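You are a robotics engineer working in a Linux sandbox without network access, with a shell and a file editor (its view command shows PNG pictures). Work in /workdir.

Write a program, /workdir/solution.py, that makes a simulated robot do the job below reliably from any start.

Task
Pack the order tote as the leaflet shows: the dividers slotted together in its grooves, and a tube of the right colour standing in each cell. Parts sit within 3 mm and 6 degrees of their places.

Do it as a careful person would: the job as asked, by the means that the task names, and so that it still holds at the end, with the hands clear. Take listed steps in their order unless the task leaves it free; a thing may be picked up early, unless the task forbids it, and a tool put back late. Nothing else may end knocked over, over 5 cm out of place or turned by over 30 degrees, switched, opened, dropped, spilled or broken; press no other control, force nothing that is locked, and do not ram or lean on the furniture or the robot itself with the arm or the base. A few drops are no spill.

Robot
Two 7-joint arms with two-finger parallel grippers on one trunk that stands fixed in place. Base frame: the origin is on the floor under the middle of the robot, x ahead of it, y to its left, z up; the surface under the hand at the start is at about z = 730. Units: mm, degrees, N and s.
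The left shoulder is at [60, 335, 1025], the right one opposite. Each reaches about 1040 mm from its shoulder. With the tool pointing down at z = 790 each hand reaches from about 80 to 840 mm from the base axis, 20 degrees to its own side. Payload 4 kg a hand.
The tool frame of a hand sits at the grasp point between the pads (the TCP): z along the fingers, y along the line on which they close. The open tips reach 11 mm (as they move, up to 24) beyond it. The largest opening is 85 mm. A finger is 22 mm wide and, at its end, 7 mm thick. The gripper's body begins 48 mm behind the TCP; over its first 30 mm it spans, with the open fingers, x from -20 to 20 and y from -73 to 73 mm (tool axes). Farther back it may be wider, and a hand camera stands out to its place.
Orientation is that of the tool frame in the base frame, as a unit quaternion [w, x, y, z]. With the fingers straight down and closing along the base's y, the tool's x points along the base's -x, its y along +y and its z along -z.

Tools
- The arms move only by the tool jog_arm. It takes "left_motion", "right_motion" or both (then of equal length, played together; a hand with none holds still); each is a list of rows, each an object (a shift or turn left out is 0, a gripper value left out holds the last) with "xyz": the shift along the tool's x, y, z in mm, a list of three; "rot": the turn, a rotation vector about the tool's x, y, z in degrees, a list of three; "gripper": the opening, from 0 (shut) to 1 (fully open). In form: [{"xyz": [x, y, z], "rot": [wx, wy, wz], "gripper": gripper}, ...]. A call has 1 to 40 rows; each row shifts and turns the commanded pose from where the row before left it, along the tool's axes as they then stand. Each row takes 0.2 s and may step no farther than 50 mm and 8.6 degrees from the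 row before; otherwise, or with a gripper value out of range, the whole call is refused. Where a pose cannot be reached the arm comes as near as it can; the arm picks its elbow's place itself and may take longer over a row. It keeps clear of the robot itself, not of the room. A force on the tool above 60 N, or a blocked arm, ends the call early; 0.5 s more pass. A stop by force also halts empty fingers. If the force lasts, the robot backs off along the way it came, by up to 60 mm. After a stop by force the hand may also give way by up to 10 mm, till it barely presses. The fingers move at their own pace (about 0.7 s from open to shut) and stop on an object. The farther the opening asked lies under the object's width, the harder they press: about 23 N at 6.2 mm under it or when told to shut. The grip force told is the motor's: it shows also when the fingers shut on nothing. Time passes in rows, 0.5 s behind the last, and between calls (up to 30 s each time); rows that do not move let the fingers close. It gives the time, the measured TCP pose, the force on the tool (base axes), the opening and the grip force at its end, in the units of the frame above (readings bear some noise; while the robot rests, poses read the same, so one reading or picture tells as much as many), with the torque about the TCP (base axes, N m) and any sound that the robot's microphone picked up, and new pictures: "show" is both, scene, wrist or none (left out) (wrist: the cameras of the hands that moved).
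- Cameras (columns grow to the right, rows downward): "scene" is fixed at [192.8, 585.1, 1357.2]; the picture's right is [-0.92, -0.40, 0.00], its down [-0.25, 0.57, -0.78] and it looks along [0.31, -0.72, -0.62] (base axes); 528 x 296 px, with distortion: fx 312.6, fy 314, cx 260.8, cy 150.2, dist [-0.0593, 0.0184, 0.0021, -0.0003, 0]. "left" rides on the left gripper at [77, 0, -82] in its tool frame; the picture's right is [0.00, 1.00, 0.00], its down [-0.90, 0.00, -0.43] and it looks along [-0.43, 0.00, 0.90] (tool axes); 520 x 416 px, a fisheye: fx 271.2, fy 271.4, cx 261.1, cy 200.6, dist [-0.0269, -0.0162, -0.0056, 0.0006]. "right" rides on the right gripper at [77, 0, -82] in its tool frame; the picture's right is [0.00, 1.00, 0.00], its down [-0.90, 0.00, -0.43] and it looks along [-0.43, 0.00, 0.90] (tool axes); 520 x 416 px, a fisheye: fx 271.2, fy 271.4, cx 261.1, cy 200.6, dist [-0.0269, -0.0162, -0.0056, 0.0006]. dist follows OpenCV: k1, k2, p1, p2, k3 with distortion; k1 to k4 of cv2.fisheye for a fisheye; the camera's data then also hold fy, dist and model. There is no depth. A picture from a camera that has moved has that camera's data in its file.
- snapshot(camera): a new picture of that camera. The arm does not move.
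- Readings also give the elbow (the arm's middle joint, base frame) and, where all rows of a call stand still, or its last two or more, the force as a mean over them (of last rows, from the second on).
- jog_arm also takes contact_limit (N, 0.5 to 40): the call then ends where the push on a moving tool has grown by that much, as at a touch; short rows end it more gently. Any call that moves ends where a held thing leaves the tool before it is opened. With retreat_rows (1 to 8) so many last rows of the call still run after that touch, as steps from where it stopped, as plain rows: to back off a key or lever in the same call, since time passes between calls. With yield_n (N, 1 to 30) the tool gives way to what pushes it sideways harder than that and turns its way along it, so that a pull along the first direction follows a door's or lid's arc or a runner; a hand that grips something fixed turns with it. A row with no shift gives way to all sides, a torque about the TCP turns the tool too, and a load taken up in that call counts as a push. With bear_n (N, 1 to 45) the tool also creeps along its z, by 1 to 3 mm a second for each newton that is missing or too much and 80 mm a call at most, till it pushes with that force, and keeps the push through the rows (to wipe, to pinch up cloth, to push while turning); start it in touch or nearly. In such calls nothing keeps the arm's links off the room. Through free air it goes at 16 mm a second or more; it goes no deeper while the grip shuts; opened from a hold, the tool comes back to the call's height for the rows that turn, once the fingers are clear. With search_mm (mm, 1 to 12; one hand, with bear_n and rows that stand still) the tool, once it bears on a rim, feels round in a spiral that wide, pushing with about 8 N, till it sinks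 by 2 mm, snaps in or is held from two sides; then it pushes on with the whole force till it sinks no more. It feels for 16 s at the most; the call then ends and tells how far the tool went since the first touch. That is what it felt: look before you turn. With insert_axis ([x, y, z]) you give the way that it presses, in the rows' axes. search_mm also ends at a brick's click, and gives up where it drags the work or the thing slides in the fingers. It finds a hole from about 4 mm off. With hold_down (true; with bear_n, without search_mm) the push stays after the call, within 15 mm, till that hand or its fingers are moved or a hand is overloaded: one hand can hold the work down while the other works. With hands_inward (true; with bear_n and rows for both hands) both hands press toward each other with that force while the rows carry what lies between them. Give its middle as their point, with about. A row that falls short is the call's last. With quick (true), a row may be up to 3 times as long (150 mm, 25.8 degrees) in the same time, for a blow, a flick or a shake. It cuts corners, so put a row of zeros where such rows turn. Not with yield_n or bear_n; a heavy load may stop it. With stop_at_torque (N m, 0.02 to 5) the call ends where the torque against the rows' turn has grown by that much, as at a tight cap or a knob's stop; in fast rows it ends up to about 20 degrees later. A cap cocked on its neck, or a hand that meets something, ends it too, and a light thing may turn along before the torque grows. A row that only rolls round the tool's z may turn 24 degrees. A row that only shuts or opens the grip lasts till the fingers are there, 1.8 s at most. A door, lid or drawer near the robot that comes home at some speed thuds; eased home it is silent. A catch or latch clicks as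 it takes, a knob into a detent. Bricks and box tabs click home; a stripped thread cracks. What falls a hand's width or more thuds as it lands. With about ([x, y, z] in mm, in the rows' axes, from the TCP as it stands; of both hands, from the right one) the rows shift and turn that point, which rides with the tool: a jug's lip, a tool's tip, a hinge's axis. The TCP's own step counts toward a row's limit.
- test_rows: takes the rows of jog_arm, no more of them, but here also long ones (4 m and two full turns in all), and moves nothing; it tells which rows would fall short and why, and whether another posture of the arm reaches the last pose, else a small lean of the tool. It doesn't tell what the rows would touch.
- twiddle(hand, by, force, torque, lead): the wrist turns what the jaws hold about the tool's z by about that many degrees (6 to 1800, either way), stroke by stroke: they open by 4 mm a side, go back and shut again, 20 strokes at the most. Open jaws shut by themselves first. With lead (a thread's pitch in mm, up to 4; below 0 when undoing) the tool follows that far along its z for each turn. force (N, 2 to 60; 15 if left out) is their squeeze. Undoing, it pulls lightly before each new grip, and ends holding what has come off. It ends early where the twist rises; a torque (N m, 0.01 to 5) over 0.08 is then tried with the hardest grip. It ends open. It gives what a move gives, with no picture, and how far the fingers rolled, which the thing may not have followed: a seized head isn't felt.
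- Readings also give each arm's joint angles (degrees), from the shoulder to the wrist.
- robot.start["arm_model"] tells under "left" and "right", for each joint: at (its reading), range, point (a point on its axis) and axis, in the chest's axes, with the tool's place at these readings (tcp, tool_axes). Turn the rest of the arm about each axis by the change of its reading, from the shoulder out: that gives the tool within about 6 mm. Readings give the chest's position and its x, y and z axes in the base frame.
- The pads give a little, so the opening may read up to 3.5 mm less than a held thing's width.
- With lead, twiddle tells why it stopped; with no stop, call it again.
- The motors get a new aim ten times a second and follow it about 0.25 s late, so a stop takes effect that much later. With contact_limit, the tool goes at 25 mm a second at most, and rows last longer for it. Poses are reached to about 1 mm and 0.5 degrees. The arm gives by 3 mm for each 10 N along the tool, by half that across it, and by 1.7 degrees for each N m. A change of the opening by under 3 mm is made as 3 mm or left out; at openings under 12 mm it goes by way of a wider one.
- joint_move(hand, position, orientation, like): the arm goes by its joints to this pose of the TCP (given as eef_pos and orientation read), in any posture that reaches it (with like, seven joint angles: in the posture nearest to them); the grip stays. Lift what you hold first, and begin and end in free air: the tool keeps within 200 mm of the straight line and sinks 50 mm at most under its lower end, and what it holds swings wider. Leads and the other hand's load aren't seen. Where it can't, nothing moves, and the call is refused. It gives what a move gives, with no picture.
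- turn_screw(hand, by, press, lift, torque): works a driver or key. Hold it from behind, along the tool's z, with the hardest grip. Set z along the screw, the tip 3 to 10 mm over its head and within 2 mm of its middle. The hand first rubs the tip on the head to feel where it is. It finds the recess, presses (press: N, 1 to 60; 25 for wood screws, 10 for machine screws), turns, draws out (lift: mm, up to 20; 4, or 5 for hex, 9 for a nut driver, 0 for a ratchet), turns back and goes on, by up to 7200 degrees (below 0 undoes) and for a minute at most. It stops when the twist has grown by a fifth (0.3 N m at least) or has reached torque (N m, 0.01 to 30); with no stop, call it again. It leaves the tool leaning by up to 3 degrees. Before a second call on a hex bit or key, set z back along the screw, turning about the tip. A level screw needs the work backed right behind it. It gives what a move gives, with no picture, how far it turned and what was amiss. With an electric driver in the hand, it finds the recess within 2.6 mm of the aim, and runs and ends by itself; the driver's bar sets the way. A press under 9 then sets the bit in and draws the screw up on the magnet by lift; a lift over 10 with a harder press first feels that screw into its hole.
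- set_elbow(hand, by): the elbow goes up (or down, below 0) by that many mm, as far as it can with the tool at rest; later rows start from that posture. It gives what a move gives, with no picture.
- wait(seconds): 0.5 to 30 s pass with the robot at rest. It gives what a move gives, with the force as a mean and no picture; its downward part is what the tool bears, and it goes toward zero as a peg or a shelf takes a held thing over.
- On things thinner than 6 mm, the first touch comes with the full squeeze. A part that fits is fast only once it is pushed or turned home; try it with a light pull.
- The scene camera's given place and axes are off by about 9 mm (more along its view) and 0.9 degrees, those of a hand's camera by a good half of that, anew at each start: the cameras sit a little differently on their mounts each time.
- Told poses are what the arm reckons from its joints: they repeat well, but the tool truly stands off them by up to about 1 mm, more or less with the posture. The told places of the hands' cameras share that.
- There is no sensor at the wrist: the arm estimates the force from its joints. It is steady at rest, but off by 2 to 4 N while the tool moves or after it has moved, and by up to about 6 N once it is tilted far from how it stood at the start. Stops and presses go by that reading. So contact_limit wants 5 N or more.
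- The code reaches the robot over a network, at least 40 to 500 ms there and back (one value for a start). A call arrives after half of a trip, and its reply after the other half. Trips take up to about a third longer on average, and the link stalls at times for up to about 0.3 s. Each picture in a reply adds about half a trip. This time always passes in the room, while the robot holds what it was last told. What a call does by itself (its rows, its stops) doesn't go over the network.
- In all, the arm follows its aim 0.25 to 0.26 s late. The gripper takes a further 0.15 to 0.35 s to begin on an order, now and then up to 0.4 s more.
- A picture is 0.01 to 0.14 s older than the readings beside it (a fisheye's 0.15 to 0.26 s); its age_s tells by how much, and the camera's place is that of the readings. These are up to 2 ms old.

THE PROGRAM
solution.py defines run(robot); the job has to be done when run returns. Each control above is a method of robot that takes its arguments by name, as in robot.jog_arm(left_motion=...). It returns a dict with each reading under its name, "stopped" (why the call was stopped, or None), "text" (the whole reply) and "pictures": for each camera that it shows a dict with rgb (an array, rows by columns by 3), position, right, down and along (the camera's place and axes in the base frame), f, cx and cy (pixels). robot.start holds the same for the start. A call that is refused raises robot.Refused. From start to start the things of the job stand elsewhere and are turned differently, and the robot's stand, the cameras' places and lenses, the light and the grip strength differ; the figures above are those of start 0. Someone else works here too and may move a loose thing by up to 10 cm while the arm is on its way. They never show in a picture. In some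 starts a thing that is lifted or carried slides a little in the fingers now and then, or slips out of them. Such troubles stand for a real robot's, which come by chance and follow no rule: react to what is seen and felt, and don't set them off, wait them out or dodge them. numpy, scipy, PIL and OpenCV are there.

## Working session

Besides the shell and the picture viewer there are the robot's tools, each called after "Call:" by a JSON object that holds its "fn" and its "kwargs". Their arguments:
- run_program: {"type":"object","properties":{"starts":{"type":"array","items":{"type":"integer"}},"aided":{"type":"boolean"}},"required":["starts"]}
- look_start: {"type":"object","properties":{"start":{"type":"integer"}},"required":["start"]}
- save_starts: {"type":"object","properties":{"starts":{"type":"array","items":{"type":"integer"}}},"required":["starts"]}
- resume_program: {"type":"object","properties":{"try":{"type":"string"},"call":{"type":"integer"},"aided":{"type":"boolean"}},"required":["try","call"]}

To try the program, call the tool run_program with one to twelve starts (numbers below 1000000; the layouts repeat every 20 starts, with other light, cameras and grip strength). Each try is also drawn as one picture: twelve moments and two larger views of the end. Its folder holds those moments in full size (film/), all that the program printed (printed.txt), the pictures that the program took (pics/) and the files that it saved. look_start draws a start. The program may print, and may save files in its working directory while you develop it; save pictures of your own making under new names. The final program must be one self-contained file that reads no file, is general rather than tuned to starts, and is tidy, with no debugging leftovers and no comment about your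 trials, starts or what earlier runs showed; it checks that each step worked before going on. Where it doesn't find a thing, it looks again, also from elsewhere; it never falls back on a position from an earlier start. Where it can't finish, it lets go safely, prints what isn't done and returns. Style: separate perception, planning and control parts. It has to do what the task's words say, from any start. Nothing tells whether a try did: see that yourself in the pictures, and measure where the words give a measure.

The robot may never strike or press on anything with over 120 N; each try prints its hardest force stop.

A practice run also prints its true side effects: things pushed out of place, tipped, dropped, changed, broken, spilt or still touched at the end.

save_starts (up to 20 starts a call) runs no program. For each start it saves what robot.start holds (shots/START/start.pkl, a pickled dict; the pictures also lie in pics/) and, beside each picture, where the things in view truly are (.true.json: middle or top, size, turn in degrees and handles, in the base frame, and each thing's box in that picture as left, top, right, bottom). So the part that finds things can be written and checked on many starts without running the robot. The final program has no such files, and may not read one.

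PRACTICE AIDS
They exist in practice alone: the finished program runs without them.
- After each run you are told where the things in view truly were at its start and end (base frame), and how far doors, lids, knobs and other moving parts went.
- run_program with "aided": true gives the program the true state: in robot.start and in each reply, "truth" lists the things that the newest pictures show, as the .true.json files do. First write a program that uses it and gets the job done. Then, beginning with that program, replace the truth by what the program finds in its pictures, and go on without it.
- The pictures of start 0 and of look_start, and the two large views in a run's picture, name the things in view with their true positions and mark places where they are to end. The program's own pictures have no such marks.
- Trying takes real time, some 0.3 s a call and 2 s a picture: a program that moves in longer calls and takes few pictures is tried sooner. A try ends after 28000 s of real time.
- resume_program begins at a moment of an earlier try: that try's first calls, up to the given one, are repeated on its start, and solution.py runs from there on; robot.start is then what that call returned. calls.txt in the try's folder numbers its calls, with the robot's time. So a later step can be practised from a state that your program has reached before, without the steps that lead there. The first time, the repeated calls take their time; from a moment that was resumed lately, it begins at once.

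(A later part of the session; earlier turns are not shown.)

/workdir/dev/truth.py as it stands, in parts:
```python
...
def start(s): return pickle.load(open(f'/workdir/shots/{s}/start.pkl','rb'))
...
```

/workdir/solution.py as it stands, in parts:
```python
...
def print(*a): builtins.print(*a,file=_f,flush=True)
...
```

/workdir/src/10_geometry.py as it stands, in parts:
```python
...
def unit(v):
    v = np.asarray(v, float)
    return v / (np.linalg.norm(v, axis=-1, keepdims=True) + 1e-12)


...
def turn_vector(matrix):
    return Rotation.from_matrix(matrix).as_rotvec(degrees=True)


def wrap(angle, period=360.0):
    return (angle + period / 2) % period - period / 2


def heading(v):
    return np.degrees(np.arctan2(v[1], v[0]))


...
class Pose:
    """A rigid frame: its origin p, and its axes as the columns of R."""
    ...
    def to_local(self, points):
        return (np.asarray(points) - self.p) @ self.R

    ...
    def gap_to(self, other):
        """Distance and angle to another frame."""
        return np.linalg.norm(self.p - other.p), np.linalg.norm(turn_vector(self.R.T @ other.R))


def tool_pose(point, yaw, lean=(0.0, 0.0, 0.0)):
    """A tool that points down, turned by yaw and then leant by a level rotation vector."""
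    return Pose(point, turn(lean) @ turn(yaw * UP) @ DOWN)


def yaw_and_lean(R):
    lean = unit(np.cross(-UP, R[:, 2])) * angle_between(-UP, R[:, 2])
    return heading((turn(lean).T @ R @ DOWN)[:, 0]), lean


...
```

View /workdir/viz/a.png

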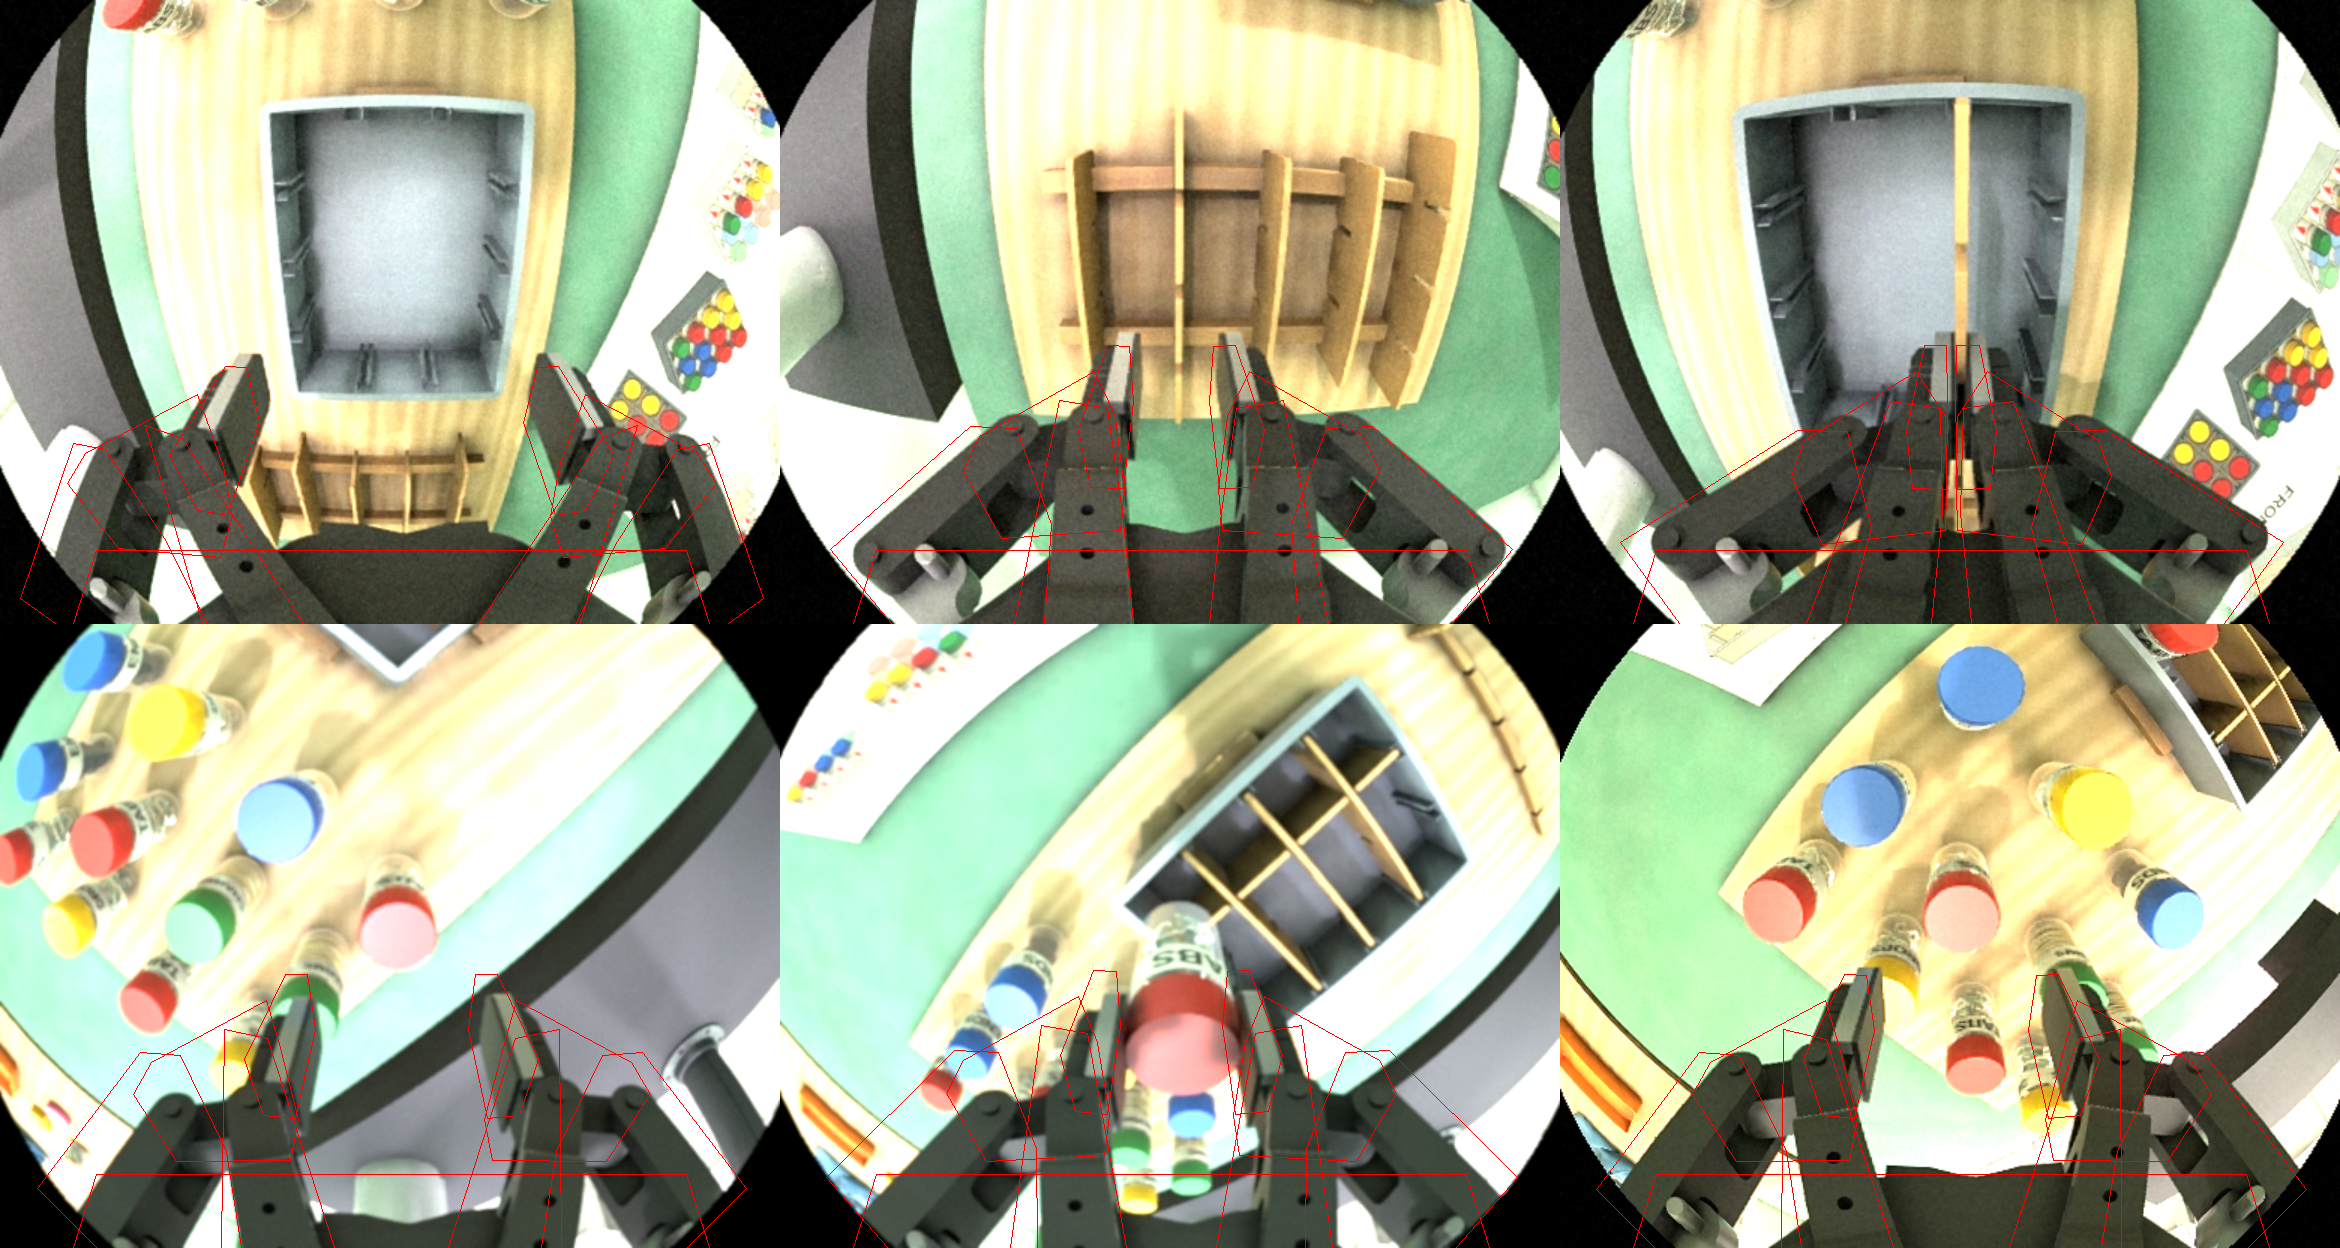

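```bash
cd /workdir && cat > src/40_arm.py <<'E'
# ----------------------------------------------------------------------------------------------
# Control: one arm
# ----------------------------------------------------------------------------------------------


class Setback(Exception):
    """A step did not work; it may be tried again after a fresh look."""


class Slipped(Setback):
    """The held part left the fingers."""


class Arm:
    """Moves one hand through poses in the base frame and keeps its latest readings."""

    ROW_ANGLE = 8.0
    ROWS_PER_CALL = 40
    REST_POSTURE = [0, 20, 0, 90, 0, 70, 90]

    def __init__(self, robot, side):
        self.robot, self.side = robot, side
        self.sign = 1.0 if side == "left" else -1.0
        self.camera = HandCamera()
        self.loaded = False
        self._read(robot.start)
        self.aim = self.pose

    def _read(self, reply):
        w, x, y, z = reply[self.side + "_orientation"]
        self.pose = Pose(reply[self.side + "_eef_pos"], Rotation.from_quat([x, y, z, w]).as_matrix())
        self.opening = float(reply[self.side + "_opening"])
        self.force = np.array(reply[self.side + "_ft_force"], float)

    def _rows(self, start, end, step):
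        """Rows along a straight line, with the wrist turning the way that keeps off its stop."""
        (yaw0, lean0), (yaw1, lean1) = yaw_and_lean(start.R), yaw_and_lean(end.R)
        sweep = wrap(yaw1 - yaw0)
        if abs(sweep) > 20:
            sweep = wrist_yaw(self.sign, end.p, yaw1) - wrist_yaw(self.sign, start.p, yaw0)
        angle = abs(sweep) + np.linalg.norm(lean1 - lean0)
        count = int(np.ceil(max(np.linalg.norm(end.p - start.p) / step, angle / self.ROW_ANGLE, 0.5)))
        rows, last = [], start
        for s in np.arange(1, count + 1) / count:
            pose = tool_pose(start.p + s * (end.p - start.p), yaw0 + s * sweep, lean0 + s * (lean1 - lean0))
            rows.append({"xyz": last.to_local(pose.p).tolist(), "rot": turn_vector(last.R.T @ pose.R).tolist()})
            last = pose
        return rows

    def _jog(self, rows, **options):
        """Plays rows; gives the last reply. Raises if the load is lost or the arm is stopped hard."""
        while rows:
            part, rows = rows[:self.ROWS_PER_CALL], rows[self.ROWS_PER_CALL:]
            given = {k: v for k, v in options.items() if k != "show" or not rows}
            reply = self.robot.jog_arm(**{self.side + "_motion": part}, **given)
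            self._read(reply)
            stop = reply["stopped"] or ""
            if stop:
                self.aim = self.pose
            if "left the tool" in stop or (self.loaded and self.opening < 0.8):
                self.loaded, self.aim = False, self.pose
                raise Slipped("the part slipped out of the %s hand" % self.side)
            if stop and "as much as was asked" not in stop:
                raise Setback("the %s arm was stopped: %s" % (self.side, stop))
            if stop:
                break
        return reply

    def move(self, *path, step=40.0, opening=None, look=False):
        """Goes through free air by these poses. With look, gives a view from the last one."""
        for _ in range(4):
            rows, last = [], self.aim
            for pose in path:
                rows += self._rows(last, pose, step) + [{"xyz": [0, 0, 0]}]
                last = pose
            if opening is not None:
                rows[0]["gripper"] = opening / FULL_OPENING
            self.aim = last
            reply = self._jog(rows + [{"xyz": [0, 0, 0]}] * look, **({"show": "wrist"} if look else {}))
            distance, angle = self.pose.gap_to(last)
            if distance < 1.5 and angle < 0.8:
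                break
            self._jog([{"xyz": [0, 0, 0]}] * 2)
            self.aim, path = self.pose, [last]
        else:
            if distance > 4 or angle > 2:
                raise Setback("the %s hand cannot reach %s" % (self.side, last.p.round()))
        return View(reply["pictures"][self.side], self.pose.p, self.opening, self.camera) if look else None

    def feel(self, pose, force, step=5.0):
        """Goes slowly toward a pose. True if the tool met that much force on the way."""
        rows, self.aim = self._rows(self.aim, pose, step), pose
        return bool(self._jog(rows, contact_limit=force)["stopped"])

    def grip(self, opening):
        self.loaded = False
        self._jog([{"gripper": opening / FULL_OPENING}])

    def can_follow(self, *path):
        rows, last = [], self.aim
        for pose in path:
            rows += self._rows(last, pose, 45.0)
            last = pose
        return self.robot.test_rows(**{self.side + "_motion": rows})

    def swing_to(self, pose, like=None):
        """Goes by the joints, high above the work, into the rest posture or one near it."""
        x, y, z, w = Rotation.from_matrix(pose.R).as_quat()
        self._read(self.robot.joint_move(hand=self.side, position=pose.p.tolist(), orientation=[w, x, y, z],
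                                         like=self.REST_POSTURE if like is None else like))
        self.aim = self.pose


E
cat > dev/harness.py <<'E'


# ======================= dev harness =======================
import pickle, builtins, time, traceback
np.set_printoptions(suppress=True, precision=1, linewidth=200)
_log = open('log.txt', 'w')
def log(*a): builtins.print(*a, file=_log, flush=True)
class Spy:
    def __init__(s, robot):
        s.robot = robot; s.start = robot.start; s.Refused = robot.Refused; s.n = 0; s.tag = ''; s.truth = robot.start.get('truth') or []; s.last = robot.start
    def __getattr__(s, name):
        def call(**k):
            r = getattr(s.robot, name)(**k); s.n += 1
            if name == 'test_rows':
                log('  #%d test_rows' % s.n, r['text'][:300].replace('\n', ' | ')); return r
            s.last = r; s.truth = r.get('truth') or s.truth
            side = k.get('hand') or ('left' if 'left_motion' in k else 'right')
            q = r[side + '_orientation']; yl = yaw_and_lean(Rotation.from_quat([*q[1:], q[0]]).as_matrix())
            log('  #%d %s%s t%.0f' % (s.n, side[0], '' if name == 'jog_arm' else ' ' + name, r['t']), np.array(r[side + '_eef_pos']), 'y%.0f' % yl[0], yl[1].round() if np.abs(yl[1]).max() > 1 else '',
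                'o%.1f' % r[side + '_opening'], 'F', np.array(r[side + '_ft_force']).round(), 'J', np.array(r[side + '_joint angles']).round().astype(int), 'PIC ' + s.tag if r.get('pictures') else '', ('STOP ' + r['stopped'][10:90]) if r['stopped'] else '')
            for cam, pic in (r.get('pictures') or {}).items():
                d = dict(pic); d.update(side=cam, tag=s.tag, truth=r.get('truth'))
                if cam != 'scene': d.update(tcp=np.array(r[cam + '_eef_pos']), open=r[cam + '_opening'])
                pickle.dump(d, open('v%03d_%s%s.pkl' % (s.n, cam[0], '_' + s.tag if s.tag else ''), 'wb'))
            return r
        return call
E
cat > dev/stub.py <<'E'
class HandCamera: pass
class View:
    def __init__(s,*a): pass
def wrist_yaw(sign, point, yaw):
    middle = heading(point - np.array([60.0, 335.0 * sign, 0.0])) + 180.0 * sign
    return middle + wrap(yaw - middle)
def sight(point, yaw, distance, lean=(0.0, 0.0, 0.0)):
    R = tool_pose(point, yaw, lean).R
    return Pose(point - R @ (CAMERA.p + distance * unit([-0.14, 0.0, 1.0])), R)
E
cat > dev/survey.py <<'E'
def run(robot):
    robot = Spy(robot); L, A = Arm(robot, 'left'), Arm(robot, 'right')
    dv = [t for t in robot.truth if 'divider' in t['name']]; K = np.mean([t['centre'] for t in dv], 0); T = np.r_[K[:2] + [35, 250], 791]
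    L.swing_to(tool_pose([400, 380, 1030], 90)); A.swing_to(tool_pose([400, -300, 1030], -90))
    def look(arm, pose, tag):
        robot.tag = tag
        try: arm.move(pose, step=45, opening=85, look=True)
        except Setback as e: log('SETBACK', e)
    look(A, tool_pose([450, 0, 1030], -90), 'first')
    for arm in (A, L):
        s = arm.sign
        for yaw, d, lean in ((90, 230, (0, 0, 0)), (270, 240, (0, 0, 0)), (180, 210, (20, 0, 0)), (180, 210, (-20, 0, 0)), (45, 230, (0, -20, 0))):
            look(arm, sight(T, s * yaw, d, lean), 'cal')
        for dy in (-110 * s, 20 * s):
            look(arm, tool_pose([T[0] + 20, T[1] + dy - 30, 1000], s * 10, (0, -25, 0)), 'leaf') if arm is A else None
        for k in range(4):
            look(arm, tool_pose([T[0] + (40 if k % 2 else -90), T[1] + s * (120 + 110 * k), 1020], s * 90), 'over')
        if arm is A:
            for lean in ((0, 0, 0), (0, 22, 0), (22, 0, 0), (0, -22, 0), (-22, 0, 0)):
                look(arm, sight(K + [0, 0, 24], -90, 190, lean), 'rack')
        arm.move(tool_pose([400, 350 * s, 1030], s * 90))
E
cat > dev/build.sh <<'E'
#!/bin/bash
# usage: build.sh [harness files...]  (none -> final program)
cd /workdir
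if [ $# -eq 0 ]; then cat src/*.py > solution.py; else cat src/*.py dev/harness.py "$@" > solution.py; fi
python3 -m py_compile solution.py && wc -l solution.py
E
chmod +x dev/build.sh; dev/build.sh dev/stub.py dev/survey.py
```

```text
291 solution.py
```

Call:
{"fn": "run_program", "kwargs": {"starts": [1,2,3,5,8,9,11,13,16,17,18,19], "aided": true}}

```text
start 1: the program ran to its end; ended at 94 s after 36 calls; force stops 0; side effects: none; picture: runs/009_start1/film.png
truly, at the start (base frame, mm): long divider middle [360.0, -275.0, 763.0], turned -90.0 degrees; long divider middle [495.0, -275.0, 763.0], turned -90.0 degrees; short divider middle [315.0, -275.0, 763.0], turned -90.0 degrees; short divider middle [405.0, -275.0, 763.0], turned -90.0 degrees; short divider middle [450.0, -275.0, 763.0], turned -90.0 degrees; red capped tube middle [648.0, 237.0, 768.0], turned -36.0 degrees; red capped tube middle [370.0, 276.0, 777.0], turned -55.0 degrees; blue capped tube middle [369.0, 138.0, 777.0], turned -34.0 degrees; green capped tube middle [369.0, 206.0, 777.0], turned -77.0 degrees; yellow capped tube middle [442.0, 139.0, 777.0], turned -70.0 degrees; red capped tube middle [440.0, 210.0, 777.0], turned -91.0 degrees; blue capped tube middle [512.0, 140.0, 777.0], turned -108.0 degrees; blue capped tube middle [510.0, 209.0, 777.0], turned -73.0 degrees; yellow capped tube middle [300.0, 274.0, 777.0], turned -118.0 degrees; yellow capped tube middle [440.0, 274.0, 777.0], turned -69.0 degrees; red capped tube middle [299.0, 140.0, 777.0], turned -67.0 degrees
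truly, at the end (base frame, mm): long divider middle [360.0, -275.0, 763.0], turned -90.0 degrees; long divider middle [495.0, -275.0, 763.0], turned -90.0 degrees; short divider middle [315.0, -275.0, 763.0], turned -90.0 degrees; short divider middle [405.0, -275.0, 763.0], turned -90.0 degrees; short divider middle [450.0, -275.0, 763.0], turned -90.0 degrees; red capped tube middle [648.0, 237.0, 768.0], turned -36.0 degrees; red capped tube middle [370.0, 276.0, 777.0], turned -55.0 degrees; blue capped tube middle [369.0, 138.0, 777.0], turned -34.0 degrees; green capped tube middle [369.0, 206.0, 777.0], turned -77.0 degrees; yellow capped tube middle [442.0, 139.0, 777.0], turned -70.0 degrees; red capped tube middle [440.0, 210.0, 777.0], turned -91.0 degrees; blue capped tube middle [512.0, 140.0, 777.0], turned -108.0 degrees; blue capped tube middle [510.0, 209.0, 777.0], turned -73.0 degrees; yellow capped tube middle [300.0, 274.0, 777.0], turned -118.0 degrees; yellow capped tube middle [440.0, 274.0, 777.0], turned -69.0 degrees; red capped tube middle [299.0, 140.0, 777.0], turned -67.0 degrees

start 2: the program ran to its end; ended at 94 s after 38 calls; force stops 0; side effects: none; picture: runs/009_start2/film.png
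truly, at the start (base frame, mm): long divider middle [410.0, -225.0, 763.0], turned -90.0 degrees; long divider middle [545.0, -225.0, 763.0], turned -90.0 degrees; short divider middle [365.0, -225.0, 763.0], turned -90.0 degrees; short divider middle [455.0, -225.0, 763.0], turned -90.0 degrees; short divider middle [500.0, -225.0, 763.0], turned -90.0 degrees; red capped tube middle [646.0, 288.0, 768.0], turned 111.0 degrees; red capped tube middle [420.0, 326.0, 777.0], turned -55.0 degrees; blue capped tube middle [419.0, 188.0, 777.0], turned -34.0 degrees; green capped tube middle [419.0, 256.0, 777.0], turned -77.0 degrees; yellow capped tube middle [492.0, 189.0, 777.0], turned -70.0 degrees; red capped tube middle [490.0, 260.0, 777.0], turned -91.0 degrees; blue capped tube middle [562.0, 190.0, 777.0], turned -108.0 degrees; blue capped tube middle [560.0, 259.0, 777.0], turned -73.0 degrees; yellow capped tube middle [350.0, 324.0, 777.0], turned -118.0 degrees; yellow capped tube middle [490.0, 324.0, 777.0], turned -69.0 degrees; red capped tube middle [349.0, 190.0, 777.0], turned -67.0 degrees
truly, at the end (base frame, mm): long divider middle [410.0, -225.0, 763.0], turned -90.0 degrees; long divider middle [545.0, -225.0, 763.0], turned -90.0 degrees; short divider middle [365.0, -225.0, 763.0], turned -90.0 degrees; short divider middle [455.0, -225.0, 763.0], turned -90.0 degrees; short divider middle [500.0, -225.0, 763.0], turned -90.0 degrees; red capped tube middle [646.0, 288.0, 768.0], turned 111.0 degrees; red capped tube middle [420.0, 326.0, 777.0], turned -55.0 degrees; blue capped tube middle [419.0, 188.0, 777.0], turned -34.0 degrees; green capped tube middle [419.0, 256.0, 777.0], turned -77.0 degrees; yellow capped tube middle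 [492.0, 189.0, 777.0], turned -70.0 degrees; red capped tube middle [490.0, 260.0, 777.0], turned -91.0 degrees; blue capped tube middle [562.0, 190.0, 777.0], turned -108.0 degrees; blue capped tube middle [560.0, 259.0, 777.0], turned -73.0 degrees; yellow capped tube middle [350.0, 324.0, 777.0], turned -118.0 degrees; yellow capped tube middle [490.0, 324.0, 777.0], turned -69.0 degrees; red capped tube middle [349.0, 190.0, 777.0], turned -67.0 degrees

start 3: the program ran to its end; ended at 92 s after 38 calls; force stops 0; side effects: none; picture: runs/009_start3/film.png
truly, at the start (base frame, mm): long divider middle [360.0, -275.0, 763.0], turned -90.0 degrees; long divider middle [495.0, -275.0, 763.0], turned -90.0 degrees; short divider middle [315.0, -275.0, 763.0], turned -90.0 degrees; short divider middle [405.0, -275.0, 763.0], turned -90.0 degrees; short divider middle [450.0, -275.0, 763.0], turned -90.0 degrees; red capped tube middle [612.0, 264.0, 768.0], turned 18.0 degrees; red capped tube middle [370.0, 276.0, 777.0], turned -55.0 degrees; blue capped tube middle [369.0, 138.0, 777.0], turned -34.0 degrees; green capped tube middle [369.0, 206.0, 777.0], turned -77.0 degrees; yellow capped tube middle [442.0, 139.0, 777.0], turned -70.0 degrees; red capped tube middle [440.0, 209.0, 777.0], turned -91.0 degrees; blue capped tube middle [512.0, 140.0, 777.0], turned -108.0 degrees; blue capped tube middle [510.0, 209.0, 777.0], turned -73.0 degrees; yellow capped tube middle [300.0, 274.0, 777.0], turned -118.0 degrees; yellow capped tube middle [440.0, 274.0, 777.0], turned -69.0 degrees; red capped tube middle [299.0, 140.0, 777.0], turned -67.0 degrees
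truly, at the end (base frame, mm): long divider middle [360.0, -275.0, 763.0], turned -90.0 degrees; long divider middle [495.0, -275.0, 763.0], turned -90.0 degrees; short divider middle [315.0, -275.0, 763.0], turned -90.0 degrees; short divider middle [405.0, -275.0, 763.0], turned -90.0 degrees; short divider middle [450.0, -275.0, 763.0], turned -90.0 degrees; red capped tube middle [612.0, 264.0, 768.0], turned 18.0 degrees; red capped tube middle [370.0, 276.0, 777.0], turned -55.0 degrees; blue capped tube middle [369.0, 138.0, 777.0], turned -34.0 degrees; green capped tube middle [369.0, 206.0, 777.0], turned -77.0 degrees; yellow capped tube middle [442.0, 139.0, 777.0], turned -70.0 degrees; red capped tube middle [440.0, 209.0, 777.0], turned -91.0 degrees; blue capped tube middle [512.0, 140.0, 777.0], turned -108.0 degrees; blue capped tube middle [510.0, 209.0, 777.0], turned -73.0 degrees; yellow capped tube middle [300.0, 274.0, 777.0], turned -118.0 degrees; yellow capped tube middle [440.0, 274.0, 777.0], turned -69.0 degrees; red capped tube middle [299.0, 140.0, 777.0], turned -67.0 degrees

start 5: the program ran to its end; ended at 91 s after 36 calls; force stops 0; side effects: none; picture: runs/009_start5/film.png
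truly, at the start (base frame, mm): long divider middle [360.0, -275.0, 763.0], turned -90.0 degrees; long divider middle [495.0, -275.0, 763.0], turned -90.0 degrees; short divider middle [315.0, -275.0, 763.0], turned -90.0 degrees; short divider middle [405.0, -275.0, 763.0], turned -90.0 degrees; short divider middle [450.0, -275.0, 763.0], turned -90.0 degrees; red capped tube middle [537.0, 272.0, 777.0], turned 164.0 degrees; red capped tube middle [370.0, 276.0, 777.0], turned -55.0 degrees; blue capped tube middle [369.0, 138.0, 777.0], turned -34.0 degrees; green capped tube middle [369.0, 206.0, 777.0], turned -77.0 degrees; yellow capped tube middle [442.0, 139.0, 777.0], turned -70.0 degrees; red capped tube middle [440.0, 210.0, 777.0], turned -91.0 degrees; blue capped tube middle [512.0, 140.0, 777.0], turned -108.0 degrees; blue capped tube middle [510.0, 209.0, 777.0], turned -73.0 degrees; yellow capped tube middle [300.0, 274.0, 777.0], turned -118.0 degrees; yellow capped tube middle [451.0, 278.0, 777.0], turned -73.0 degrees; red capped tube middle [299.0, 140.0, 777.0], turned -67.0 degrees
truly, at the end (base frame, mm): long divider middle [360.0, -275.0, 763.0], turned -90.0 degrees; long divider middle [495.0, -275.0, 763.0], turned -90.0 degrees; short divider middle [315.0, -275.0, 763.0], turned -90.0 degrees; short divider middle [405.0, -275.0, 763.0], turned -90.0 degrees; short divider middle [450.0, -275.0, 763.0], turned -90.0 degrees; red capped tube middle [537.0, 272.0, 777.0], turned 164.0 degrees; red capped tube middle [370.0, 276.0, 777.0], turned -55.0 degrees; blue capped tube middle [369.0, 138.0, 777.0], turned -34.0 degrees; green capped tube middle [369.0, 206.0, 777.0], turned -77.0 degrees; yellow capped tube middle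 [442.0, 139.0, 777.0], turned -70.0 degrees; red capped tube middle [440.0, 210.0, 777.0], turned -91.0 degrees; blue capped tube middle [512.0, 140.0, 777.0], turned -108.0 degrees; blue capped tube middle [510.0, 209.0, 777.0], turned -73.0 degrees; yellow capped tube middle [300.0, 274.0, 777.0], turned -118.0 degrees; yellow capped tube middle [451.0, 278.0, 777.0], turned -73.0 degrees; red capped tube middle [299.0, 140.0, 777.0], turned -67.0 degrees

start 8: the program ran to its end; ended at 90 s after 36 calls; force stops 0; side effects: none; picture: runs/009_start8/film.png
truly, at the start (base frame, mm): long divider middle [460.0, -275.0, 763.0], turned -90.0 degrees; long divider middle [595.0, -275.0, 763.0], turned -90.0 degrees; short divider middle [415.0, -275.0, 763.0], turned -90.0 degrees; short divider middle [505.0, -275.0, 763.0], turned -90.0 degrees; short divider middle [550.0, -275.0, 763.0], turned -90.0 degrees; red capped tube middle [610.0, 275.0, 777.0], turned -42.0 degrees; red capped tube middle [470.0, 276.0, 777.0], turned -55.0 degrees; blue capped tube middle [469.0, 138.0, 777.0], turned -34.0 degrees; green capped tube middle [469.0, 206.0, 777.0], turned -77.0 degrees; yellow capped tube middle [542.0, 139.0, 777.0], turned -70.0 degrees; red capped tube middle [540.0, 210.0, 777.0], turned -91.0 degrees; blue capped tube middle [612.0, 140.0, 777.0], turned -108.0 degrees; blue capped tube middle [610.0, 209.0, 777.0], turned -73.0 degrees; yellow capped tube middle [400.0, 274.0, 777.0], turned -118.0 degrees; yellow capped tube middle [540.0, 274.0, 777.0], turned -69.0 degrees; red capped tube middle [399.0, 140.0, 777.0], turned -67.0 degrees
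truly, at the end (base frame, mm): long divider middle [460.0, -275.0, 763.0], turned -90.0 degrees; long divider middle [595.0, -275.0, 763.0], turned -90.0 degrees; short divider middle [415.0, -275.0, 763.0], turned -90.0 degrees; short divider middle [505.0, -275.0, 763.0], turned -90.0 degrees; short divider middle [550.0, -275.0, 763.0], turned -90.0 degrees; red capped tube middle [610.0, 275.0, 777.0], turned -42.0 degrees; red capped tube middle [470.0, 276.0, 777.0], turned -55.0 degrees; blue capped tube middle [469.0, 138.0, 777.0], turned -34.0 degrees; green capped tube middle [469.0, 206.0, 777.0], turned -77.0 degrees; yellow capped tube middle [542.0, 139.0, 777.0], turned -70.0 degrees; red capped tube middle [540.0, 210.0, 777.0], turned -91.0 degrees; blue capped tube middle [612.0, 140.0, 777.0], turned -108.0 degrees; blue capped tube middle [610.0, 209.0, 777.0], turned -73.0 degrees; yellow capped tube middle [400.0, 274.0, 777.0], turned -118.0 degrees; yellow capped tube middle [540.0, 274.0, 777.0], turned -69.0 degrees; red capped tube middle [399.0, 140.0, 777.0], turned -67.0 degrees

start 9: the program ran to its end; ended at 102 s after 32 calls; force stops 0; side effects: none; picture: runs/009_start9/film.png
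truly, at the start (base frame, mm): long divider middle [360.0, -275.0, 763.0], turned -90.0 degrees; long divider middle [495.0, -275.0, 763.0], turned -90.0 degrees; short divider middle [315.0, -275.0, 763.0], turned -90.0 degrees; short divider middle [405.0, -275.0, 763.0], turned -90.0 degrees; short divider middle [450.0, -275.0, 763.0], turned -90.0 degrees; red capped tube middle [595.0, 267.0, 747.0], turned -91.0 degrees; red capped tube middle [370.0, 276.0, 777.0], turned -55.0 degrees; blue capped tube middle [369.0, 138.0, 777.0], turned -34.0 degrees; green capped tube middle [369.0, 206.0, 777.0], turned -77.0 degrees; yellow capped tube middle [442.0, 139.0, 777.0], turned -70.0 degrees; red capped tube middle [440.0, 209.0, 777.0], turned -91.0 degrees; blue capped tube middle [512.0, 140.0, 777.0], turned -108.0 degrees; blue capped tube middle [510.0, 209.0, 777.0], turned -73.0 degrees; yellow capped tube middle [300.0, 274.0, 777.0], turned -118.0 degrees; yellow capped tube middle [440.0, 274.0, 777.0], turned -69.0 degrees; red capped tube middle [299.0, 140.0, 777.0], turned -67.0 degrees
truly, at the end (base frame, mm): long divider middle [360.0, -275.0, 763.0], turned -90.0 degrees; long divider middle [495.0, -275.0, 763.0], turned -90.0 degrees; short divider middle [315.0, -275.0, 763.0], turned -90.0 degrees; short divider middle [405.0, -275.0, 763.0], turned -90.0 degrees; short divider middle [450.0, -275.0, 763.0], turned -90.0 degrees; red capped tube middle [595.0, 267.0, 747.0], turned -91.0 degrees; red capped tube middle [370.0, 276.0, 777.0], turned -55.0 degrees; blue capped tube middle [369.0, 138.0, 777.0], turned -34.0 degrees; green capped tube middle [369.0, 206.0, 777.0], turned -77.0 degrees; yellow capped tube middle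 [442.0, 139.0, 777.0], turned -70.0 degrees; red capped tube middle [440.0, 209.0, 777.0], turned -91.0 degrees; blue capped tube middle [512.0, 140.0, 777.0], turned -108.0 degrees; blue capped tube middle [510.0, 209.0, 777.0], turned -73.0 degrees; yellow capped tube middle [300.0, 274.0, 777.0], turned -118.0 degrees; yellow capped tube middle [440.0, 274.0, 777.0], turned -69.0 degrees; red capped tube middle [299.0, 140.0, 777.0], turned -67.0 degrees

start 11: the program ran to its end; ended at 108 s after 40 calls; force stops 0; side effects: none; picture: runs/009_start11/film.png
truly, at the start (base frame, mm): long divider middle [460.0, -175.0, 763.0], turned -90.0 degrees; long divider middle [595.0, -175.0, 763.0], turned -90.0 degrees; short divider middle [415.0, -175.0, 763.0], turned -90.0 degrees; short divider middle [505.0, -175.0, 763.0], turned -90.0 degrees; short divider middle [550.0, -175.0, 763.0], turned -90.0 degrees; red capped tube middle [610.0, 375.0, 777.0], turned -42.0 degrees; red capped tube middle [470.0, 376.0, 777.0], turned -55.0 degrees; blue capped tube middle [469.0, 238.0, 777.0], turned -34.0 degrees; green capped tube middle [469.0, 306.0, 777.0], turned -77.0 degrees; yellow capped tube middle [542.0, 239.0, 777.0], turned -70.0 degrees; red capped tube middle [540.0, 309.0, 777.0], turned -91.0 degrees; blue capped tube middle [612.0, 240.0, 777.0], turned -108.0 degrees; blue capped tube middle [610.0, 309.0, 777.0], turned -73.0 degrees; yellow capped tube middle [400.0, 374.0, 777.0], turned -118.0 degrees; yellow capped tube middle [540.0, 374.0, 777.0], turned -69.0 degrees; red capped tube middle [399.0, 240.0, 777.0], turned -67.0 degrees
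truly, at the end (base frame, mm): long divider middle [460.0, -175.0, 763.0], turned -90.0 degrees; long divider middle [595.0, -175.0, 763.0], turned -90.0 degrees; short divider middle [415.0, -175.0, 763.0], turned -90.0 degrees; short divider middle [505.0, -175.0, 763.0], turned -90.0 degrees; short divider middle [550.0, -175.0, 763.0], turned -90.0 degrees; red capped tube middle [610.0, 375.0, 777.0], turned -42.0 degrees; red capped tube middle [470.0, 376.0, 777.0], turned -55.0 degrees; blue capped tube middle [469.0, 238.0, 777.0], turned -34.0 degrees; green capped tube middle [469.0, 306.0, 777.0], turned -77.0 degrees; yellow capped tube middle [542.0, 239.0, 777.0], turned -70.0 degrees; red capped tube middle [540.0, 309.0, 777.0], turned -91.0 degrees; blue capped tube middle [612.0, 240.0, 777.0], turned -108.0 degrees; blue capped tube middle [610.0, 309.0, 777.0], turned -73.0 degrees; yellow capped tube middle [400.0, 374.0, 777.0], turned -118.0 degrees; yellow capped tube middle [540.0, 374.0, 777.0], turned -69.0 degrees; red capped tube middle [399.0, 240.0, 777.0], turned -67.0 degrees

start 13: the program ran to its end; ended at 89 s after 36 calls; force stops 0; side effects: none; picture: runs/009_start13/film.png
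truly, at the start (base frame, mm): long divider middle [360.0, -225.0, 763.0], turned -90.0 degrees; long divider middle [495.0, -225.0, 763.0], turned -90.0 degrees; short divider middle [315.0, -225.0, 763.0], turned -90.0 degrees; short divider middle [405.0, -225.0, 763.0], turned -90.0 degrees; short divider middle [450.0, -225.0, 763.0], turned -90.0 degrees; red capped tube middle [613.0, 279.0, 768.0], turned 84.0 degrees; red capped tube middle [370.0, 326.0, 777.0], turned -55.0 degrees; blue capped tube middle [369.0, 188.0, 777.0], turned -34.0 degrees; green capped tube middle [369.0, 256.0, 777.0], turned -77.0 degrees; yellow capped tube middle [432.0, 158.0, 777.0], turned 46.0 degrees; red capped tube middle [440.0, 260.0, 777.0], turned -91.0 degrees; blue capped tube middle [512.0, 190.0, 777.0], turned -108.0 degrees; blue capped tube middle [510.0, 259.0, 777.0], turned -73.0 degrees; yellow capped tube middle [300.0, 324.0, 777.0], turned -118.0 degrees; yellow capped tube middle [440.0, 324.0, 777.0], turned -69.0 degrees; red capped tube middle [299.0, 190.0, 777.0], turned -67.0 degrees
truly, at the end (base frame, mm): long divider middle [360.0, -225.0, 763.0], turned -90.0 degrees; long divider middle [495.0, -225.0, 763.0], turned -90.0 degrees; short divider middle [315.0, -225.0, 763.0], turned -90.0 degrees; short divider middle [405.0, -225.0, 763.0], turned -90.0 degrees; short divider middle [450.0, -225.0, 763.0], turned -90.0 degrees; red capped tube middle [613.0, 279.0, 768.0], turned 84.0 degrees; red capped tube middle [370.0, 326.0, 777.0], turned -55.0 degrees; blue capped tube middle [369.0, 188.0, 777.0], turned -34.0 degrees; green capped tube middle [369.0, 256.0, 777.0], turned -77.0 degrees; yellow capped tube middle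 [432.0, 158.0, 777.0], turned 46.0 degrees; red capped tube middle [440.0, 260.0, 777.0], turned -91.0 degrees; blue capped tube middle [512.0, 190.0, 777.0], turned -108.0 degrees; blue capped tube middle [510.0, 259.0, 777.0], turned -73.0 degrees; yellow capped tube middle [300.0, 324.0, 777.0], turned -118.0 degrees; yellow capped tube middle [440.0, 324.0, 777.0], turned -69.0 degrees; red capped tube middle [299.0, 190.0, 777.0], turned -67.0 degrees

start 16: the program ran to its end; ended at 102 s after 43 calls; force stops 0; side effects: none; picture: runs/009_start16/film.png
truly, at the start (base frame, mm): long divider middle [360.0, -375.0, 763.0], turned -90.0 degrees; long divider middle [495.0, -375.0, 763.0], turned -90.0 degrees; short divider middle [315.0, -375.0, 763.0], turned -90.0 degrees; short divider middle [405.0, -375.0, 763.0], turned -90.0 degrees; short divider middle [450.0, -375.0, 763.0], turned -90.0 degrees; red capped tube middle [619.0, 201.0, 768.0], turned 99.0 degrees; red capped tube middle [370.0, 176.0, 777.0], turned -55.0 degrees; blue capped tube middle [369.0, 38.0, 777.0], turned -34.0 degrees; green capped tube middle [369.0, 106.0, 777.0], turned -77.0 degrees; yellow capped tube middle [442.0, 39.0, 777.0], turned -70.0 degrees; red capped tube middle [440.0, 110.0, 777.0], turned -91.0 degrees; blue capped tube middle [512.0, 40.0, 777.0], turned -108.0 degrees; blue capped tube middle [510.0, 109.0, 777.0], turned -73.0 degrees; yellow capped tube middle [300.0, 174.0, 777.0], turned -118.0 degrees; yellow capped tube middle [440.0, 174.0, 777.0], turned -69.0 degrees; red capped tube middle [299.0, 40.0, 777.0], turned -67.0 degrees
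truly, at the end (base frame, mm): long divider middle [360.0, -375.0, 763.0], turned -90.0 degrees; long divider middle [495.0, -375.0, 763.0], turned -90.0 degrees; short divider middle [315.0, -375.0, 763.0], turned -90.0 degrees; short divider middle [405.0, -375.0, 763.0], turned -90.0 degrees; short divider middle [450.0, -375.0, 763.0], turned -90.0 degrees; red capped tube middle [619.0, 201.0, 768.0], turned 99.0 degrees; red capped tube middle [370.0, 176.0, 777.0], turned -55.0 degrees; blue capped tube middle [369.0, 38.0, 777.0], turned -34.0 degrees; green capped tube middle [369.0, 106.0, 777.0], turned -77.0 degrees; yellow capped tube middle [442.0, 39.0, 777.0], turned -70.0 degrees; red capped tube middle [440.0, 110.0, 777.0], turned -91.0 degrees; blue capped tube middle [512.0, 40.0, 777.0], turned -108.0 degrees; blue capped tube middle [510.0, 109.0, 777.0], turned -73.0 degrees; yellow capped tube middle [300.0, 174.0, 777.0], turned -118.0 degrees; yellow capped tube middle [440.0, 174.0, 777.0], turned -69.0 degrees; red capped tube middle [299.0, 40.0, 777.0], turned -67.0 degrees

start 17: the program ran to its end; ended at 89 s after 36 calls; force stops 0; side effects: none; picture: runs/009_start17/film.png
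truly, at the start (base frame, mm): long divider middle [410.0, -275.0, 763.0], turned -90.0 degrees; long divider middle [545.0, -275.0, 763.0], turned -90.0 degrees; short divider middle [365.0, -275.0, 763.0], turned -90.0 degrees; short divider middle [455.0, -275.0, 763.0], turned -90.0 degrees; short divider middle [500.0, -275.0, 763.0], turned -90.0 degrees; red capped tube middle [667.0, 287.0, 768.0], turned -149.0 degrees; red capped tube middle [420.0, 276.0, 777.0], turned -55.0 degrees; blue capped tube middle [419.0, 138.0, 777.0], turned -34.0 degrees; green capped tube middle [419.0, 206.0, 777.0], turned -77.0 degrees; yellow capped tube middle [494.0, 101.0, 777.0], turned 44.0 degrees; red capped tube middle [490.0, 210.0, 777.0], turned -91.0 degrees; blue capped tube middle [562.0, 140.0, 777.0], turned -108.0 degrees; blue capped tube middle [560.0, 209.0, 777.0], turned -73.0 degrees; yellow capped tube middle [350.0, 274.0, 777.0], turned -118.0 degrees; yellow capped tube middle [490.0, 274.0, 777.0], turned -69.0 degrees; red capped tube middle [349.0, 140.0, 777.0], turned -67.0 degrees
truly, at the end (base frame, mm): long divider middle [410.0, -275.0, 763.0], turned -90.0 degrees; long divider middle [545.0, -275.0, 763.0], turned -90.0 degrees; short divider middle [365.0, -275.0, 763.0], turned -90.0 degrees; short divider middle [455.0, -275.0, 763.0], turned -90.0 degrees; short divider middle [500.0, -275.0, 763.0], turned -90.0 degrees; red capped tube middle [667.0, 287.0, 768.0], turned -149.0 degrees; red capped tube middle [420.0, 276.0, 777.0], turned -55.0 degrees; blue capped tube middle [419.0, 138.0, 777.0], turned -34.0 degrees; green capped tube middle [419.0, 206.0, 777.0], turned -77.0 degrees; yellow capped tube middle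 [494.0, 101.0, 777.0], turned 44.0 degrees; red capped tube middle [490.0, 210.0, 777.0], turned -91.0 degrees; blue capped tube middle [562.0, 140.0, 777.0], turned -108.0 degrees; blue capped tube middle [560.0, 209.0, 777.0], turned -73.0 degrees; yellow capped tube middle [350.0, 274.0, 777.0], turned -118.0 degrees; yellow capped tube middle [490.0, 274.0, 777.0], turned -69.0 degrees; red capped tube middle [349.0, 140.0, 777.0], turned -67.0 degrees

start 18: the program ran to its end; ended at 96 s after 43 calls; force stops 0; side effects: none; picture: runs/009_start18/film.png
truly, at the start (base frame, mm): long divider middle [410.0, -375.0, 763.0], turned -90.0 degrees; long divider middle [545.0, -375.0, 763.0], turned -90.0 degrees; short divider middle [365.0, -375.0, 763.0], turned -90.0 degrees; short divider middle [455.0, -375.0, 763.0], turned -90.0 degrees; short divider middle [500.0, -375.0, 763.0], turned -90.0 degrees; red capped tube middle [560.0, 175.0, 777.0], turned -42.0 degrees; red capped tube middle [420.0, 176.0, 777.0], turned -55.0 degrees; blue capped tube middle [419.0, 38.0, 777.0], turned -34.0 degrees; green capped tube middle [419.0, 106.0, 777.0], turned -77.0 degrees; yellow capped tube middle [492.0, 39.0, 777.0], turned -70.0 degrees; red capped tube middle [490.0, 110.0, 777.0], turned -91.0 degrees; blue capped tube middle [562.0, 40.0, 777.0], turned -108.0 degrees; blue capped tube middle [560.0, 109.0, 777.0], turned -73.0 degrees; yellow capped tube middle [350.0, 174.0, 777.0], turned -118.0 degrees; yellow capped tube middle [490.0, 174.0, 777.0], turned -69.0 degrees; red capped tube middle [349.0, 40.0, 777.0], turned -67.0 degrees
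truly, at the end (base frame, mm): long divider middle [410.0, -375.0, 763.0], turned -90.0 degrees; long divider middle [545.0, -375.0, 763.0], turned -90.0 degrees; short divider middle [365.0, -375.0, 763.0], turned -90.0 degrees; short divider middle [455.0, -375.0, 763.0], turned -90.0 degrees; short divider middle [500.0, -375.0, 763.0], turned -90.0 degrees; red capped tube middle [560.0, 175.0, 777.0], turned -42.0 degrees; red capped tube middle [420.0, 176.0, 777.0], turned -55.0 degrees; blue capped tube middle [419.0, 38.0, 777.0], turned -34.0 degrees; green capped tube middle [419.0, 106.0, 777.0], turned -77.0 degrees; yellow capped tube middle [492.0, 39.0, 777.0], turned -70.0 degrees; red capped tube middle [490.0, 110.0, 777.0], turned -91.0 degrees; blue capped tube middle [562.0, 40.0, 777.0], turned -108.0 degrees; blue capped tube middle [560.0, 109.0, 777.0], turned -73.0 degrees; yellow capped tube middle [350.0, 174.0, 777.0], turned -118.0 degrees; yellow capped tube middle [490.0, 174.0, 777.0], turned -69.0 degrees; red capped tube middle [349.0, 40.0, 777.0], turned -67.0 degrees

start 19: the program ran to its end; ended at 94 s after 38 calls; force stops 0; side effects: none; picture: runs/009_start19/film.png
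truly, at the start (base frame, mm): long divider middle [360.0, -275.0, 763.0], turned -90.0 degrees; long divider middle [495.0, -275.0, 763.0], turned -90.0 degrees; short divider middle [315.0, -275.0, 763.0], turned -90.0 degrees; short divider middle [405.0, -275.0, 763.0], turned -90.0 degrees; short divider middle [450.0, -275.0, 763.0], turned -90.0 degrees; red capped tube middle [510.0, 275.0, 777.0], turned -42.0 degrees; red capped tube middle [370.0, 276.0, 777.0], turned -55.0 degrees; blue capped tube middle [369.0, 138.0, 777.0], turned -34.0 degrees; green capped tube middle [369.0, 206.0, 777.0], turned -77.0 degrees; yellow capped tube middle [450.0, 131.0, 777.0], turned 58.0 degrees; red capped tube middle [440.0, 210.0, 777.0], turned -91.0 degrees; blue capped tube middle [512.0, 140.0, 777.0], turned -108.0 degrees; blue capped tube middle [510.0, 209.0, 777.0], turned -73.0 degrees; yellow capped tube middle [268.0, 269.0, 777.0], turned 95.0 degrees; yellow capped tube middle [440.0, 274.0, 777.0], turned -69.0 degrees; red capped tube middle [299.0, 140.0, 777.0], turned -67.0 degrees
truly, at the end (base frame, mm): long divider middle [360.0, -275.0, 763.0], turned -90.0 degrees; long divider middle [495.0, -275.0, 763.0], turned -90.0 degrees; short divider middle [315.0, -275.0, 763.0], turned -90.0 degrees; short divider middle [405.0, -275.0, 763.0], turned -90.0 degrees; short divider middle [450.0, -275.0, 763.0], turned -90.0 degrees; red capped tube middle [510.0, 275.0, 777.0], turned -42.0 degrees; red capped tube middle [370.0, 276.0, 777.0], turned -55.0 degrees; blue capped tube middle [369.0, 138.0, 777.0], turned -34.0 degrees; green capped tube middle [369.0, 206.0, 777.0], turned -77.0 degrees; yellow capped tube middle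 [450.0, 131.0, 777.0], turned 58.0 degrees; red capped tube middle [440.0, 210.0, 777.0], turned -91.0 degrees; blue capped tube middle [512.0, 140.0, 777.0], turned -108.0 degrees; blue capped tube middle [510.0, 209.0, 777.0], turned -73.0 degrees; yellow capped tube middle [268.0, 269.0, 777.0], turned 95.0 degrees; yellow capped tube middle [440.0, 274.0, 777.0], turned -69.0 degrees; red capped tube middle [299.0, 140.0, 777.0], turned -67.0 degrees
```

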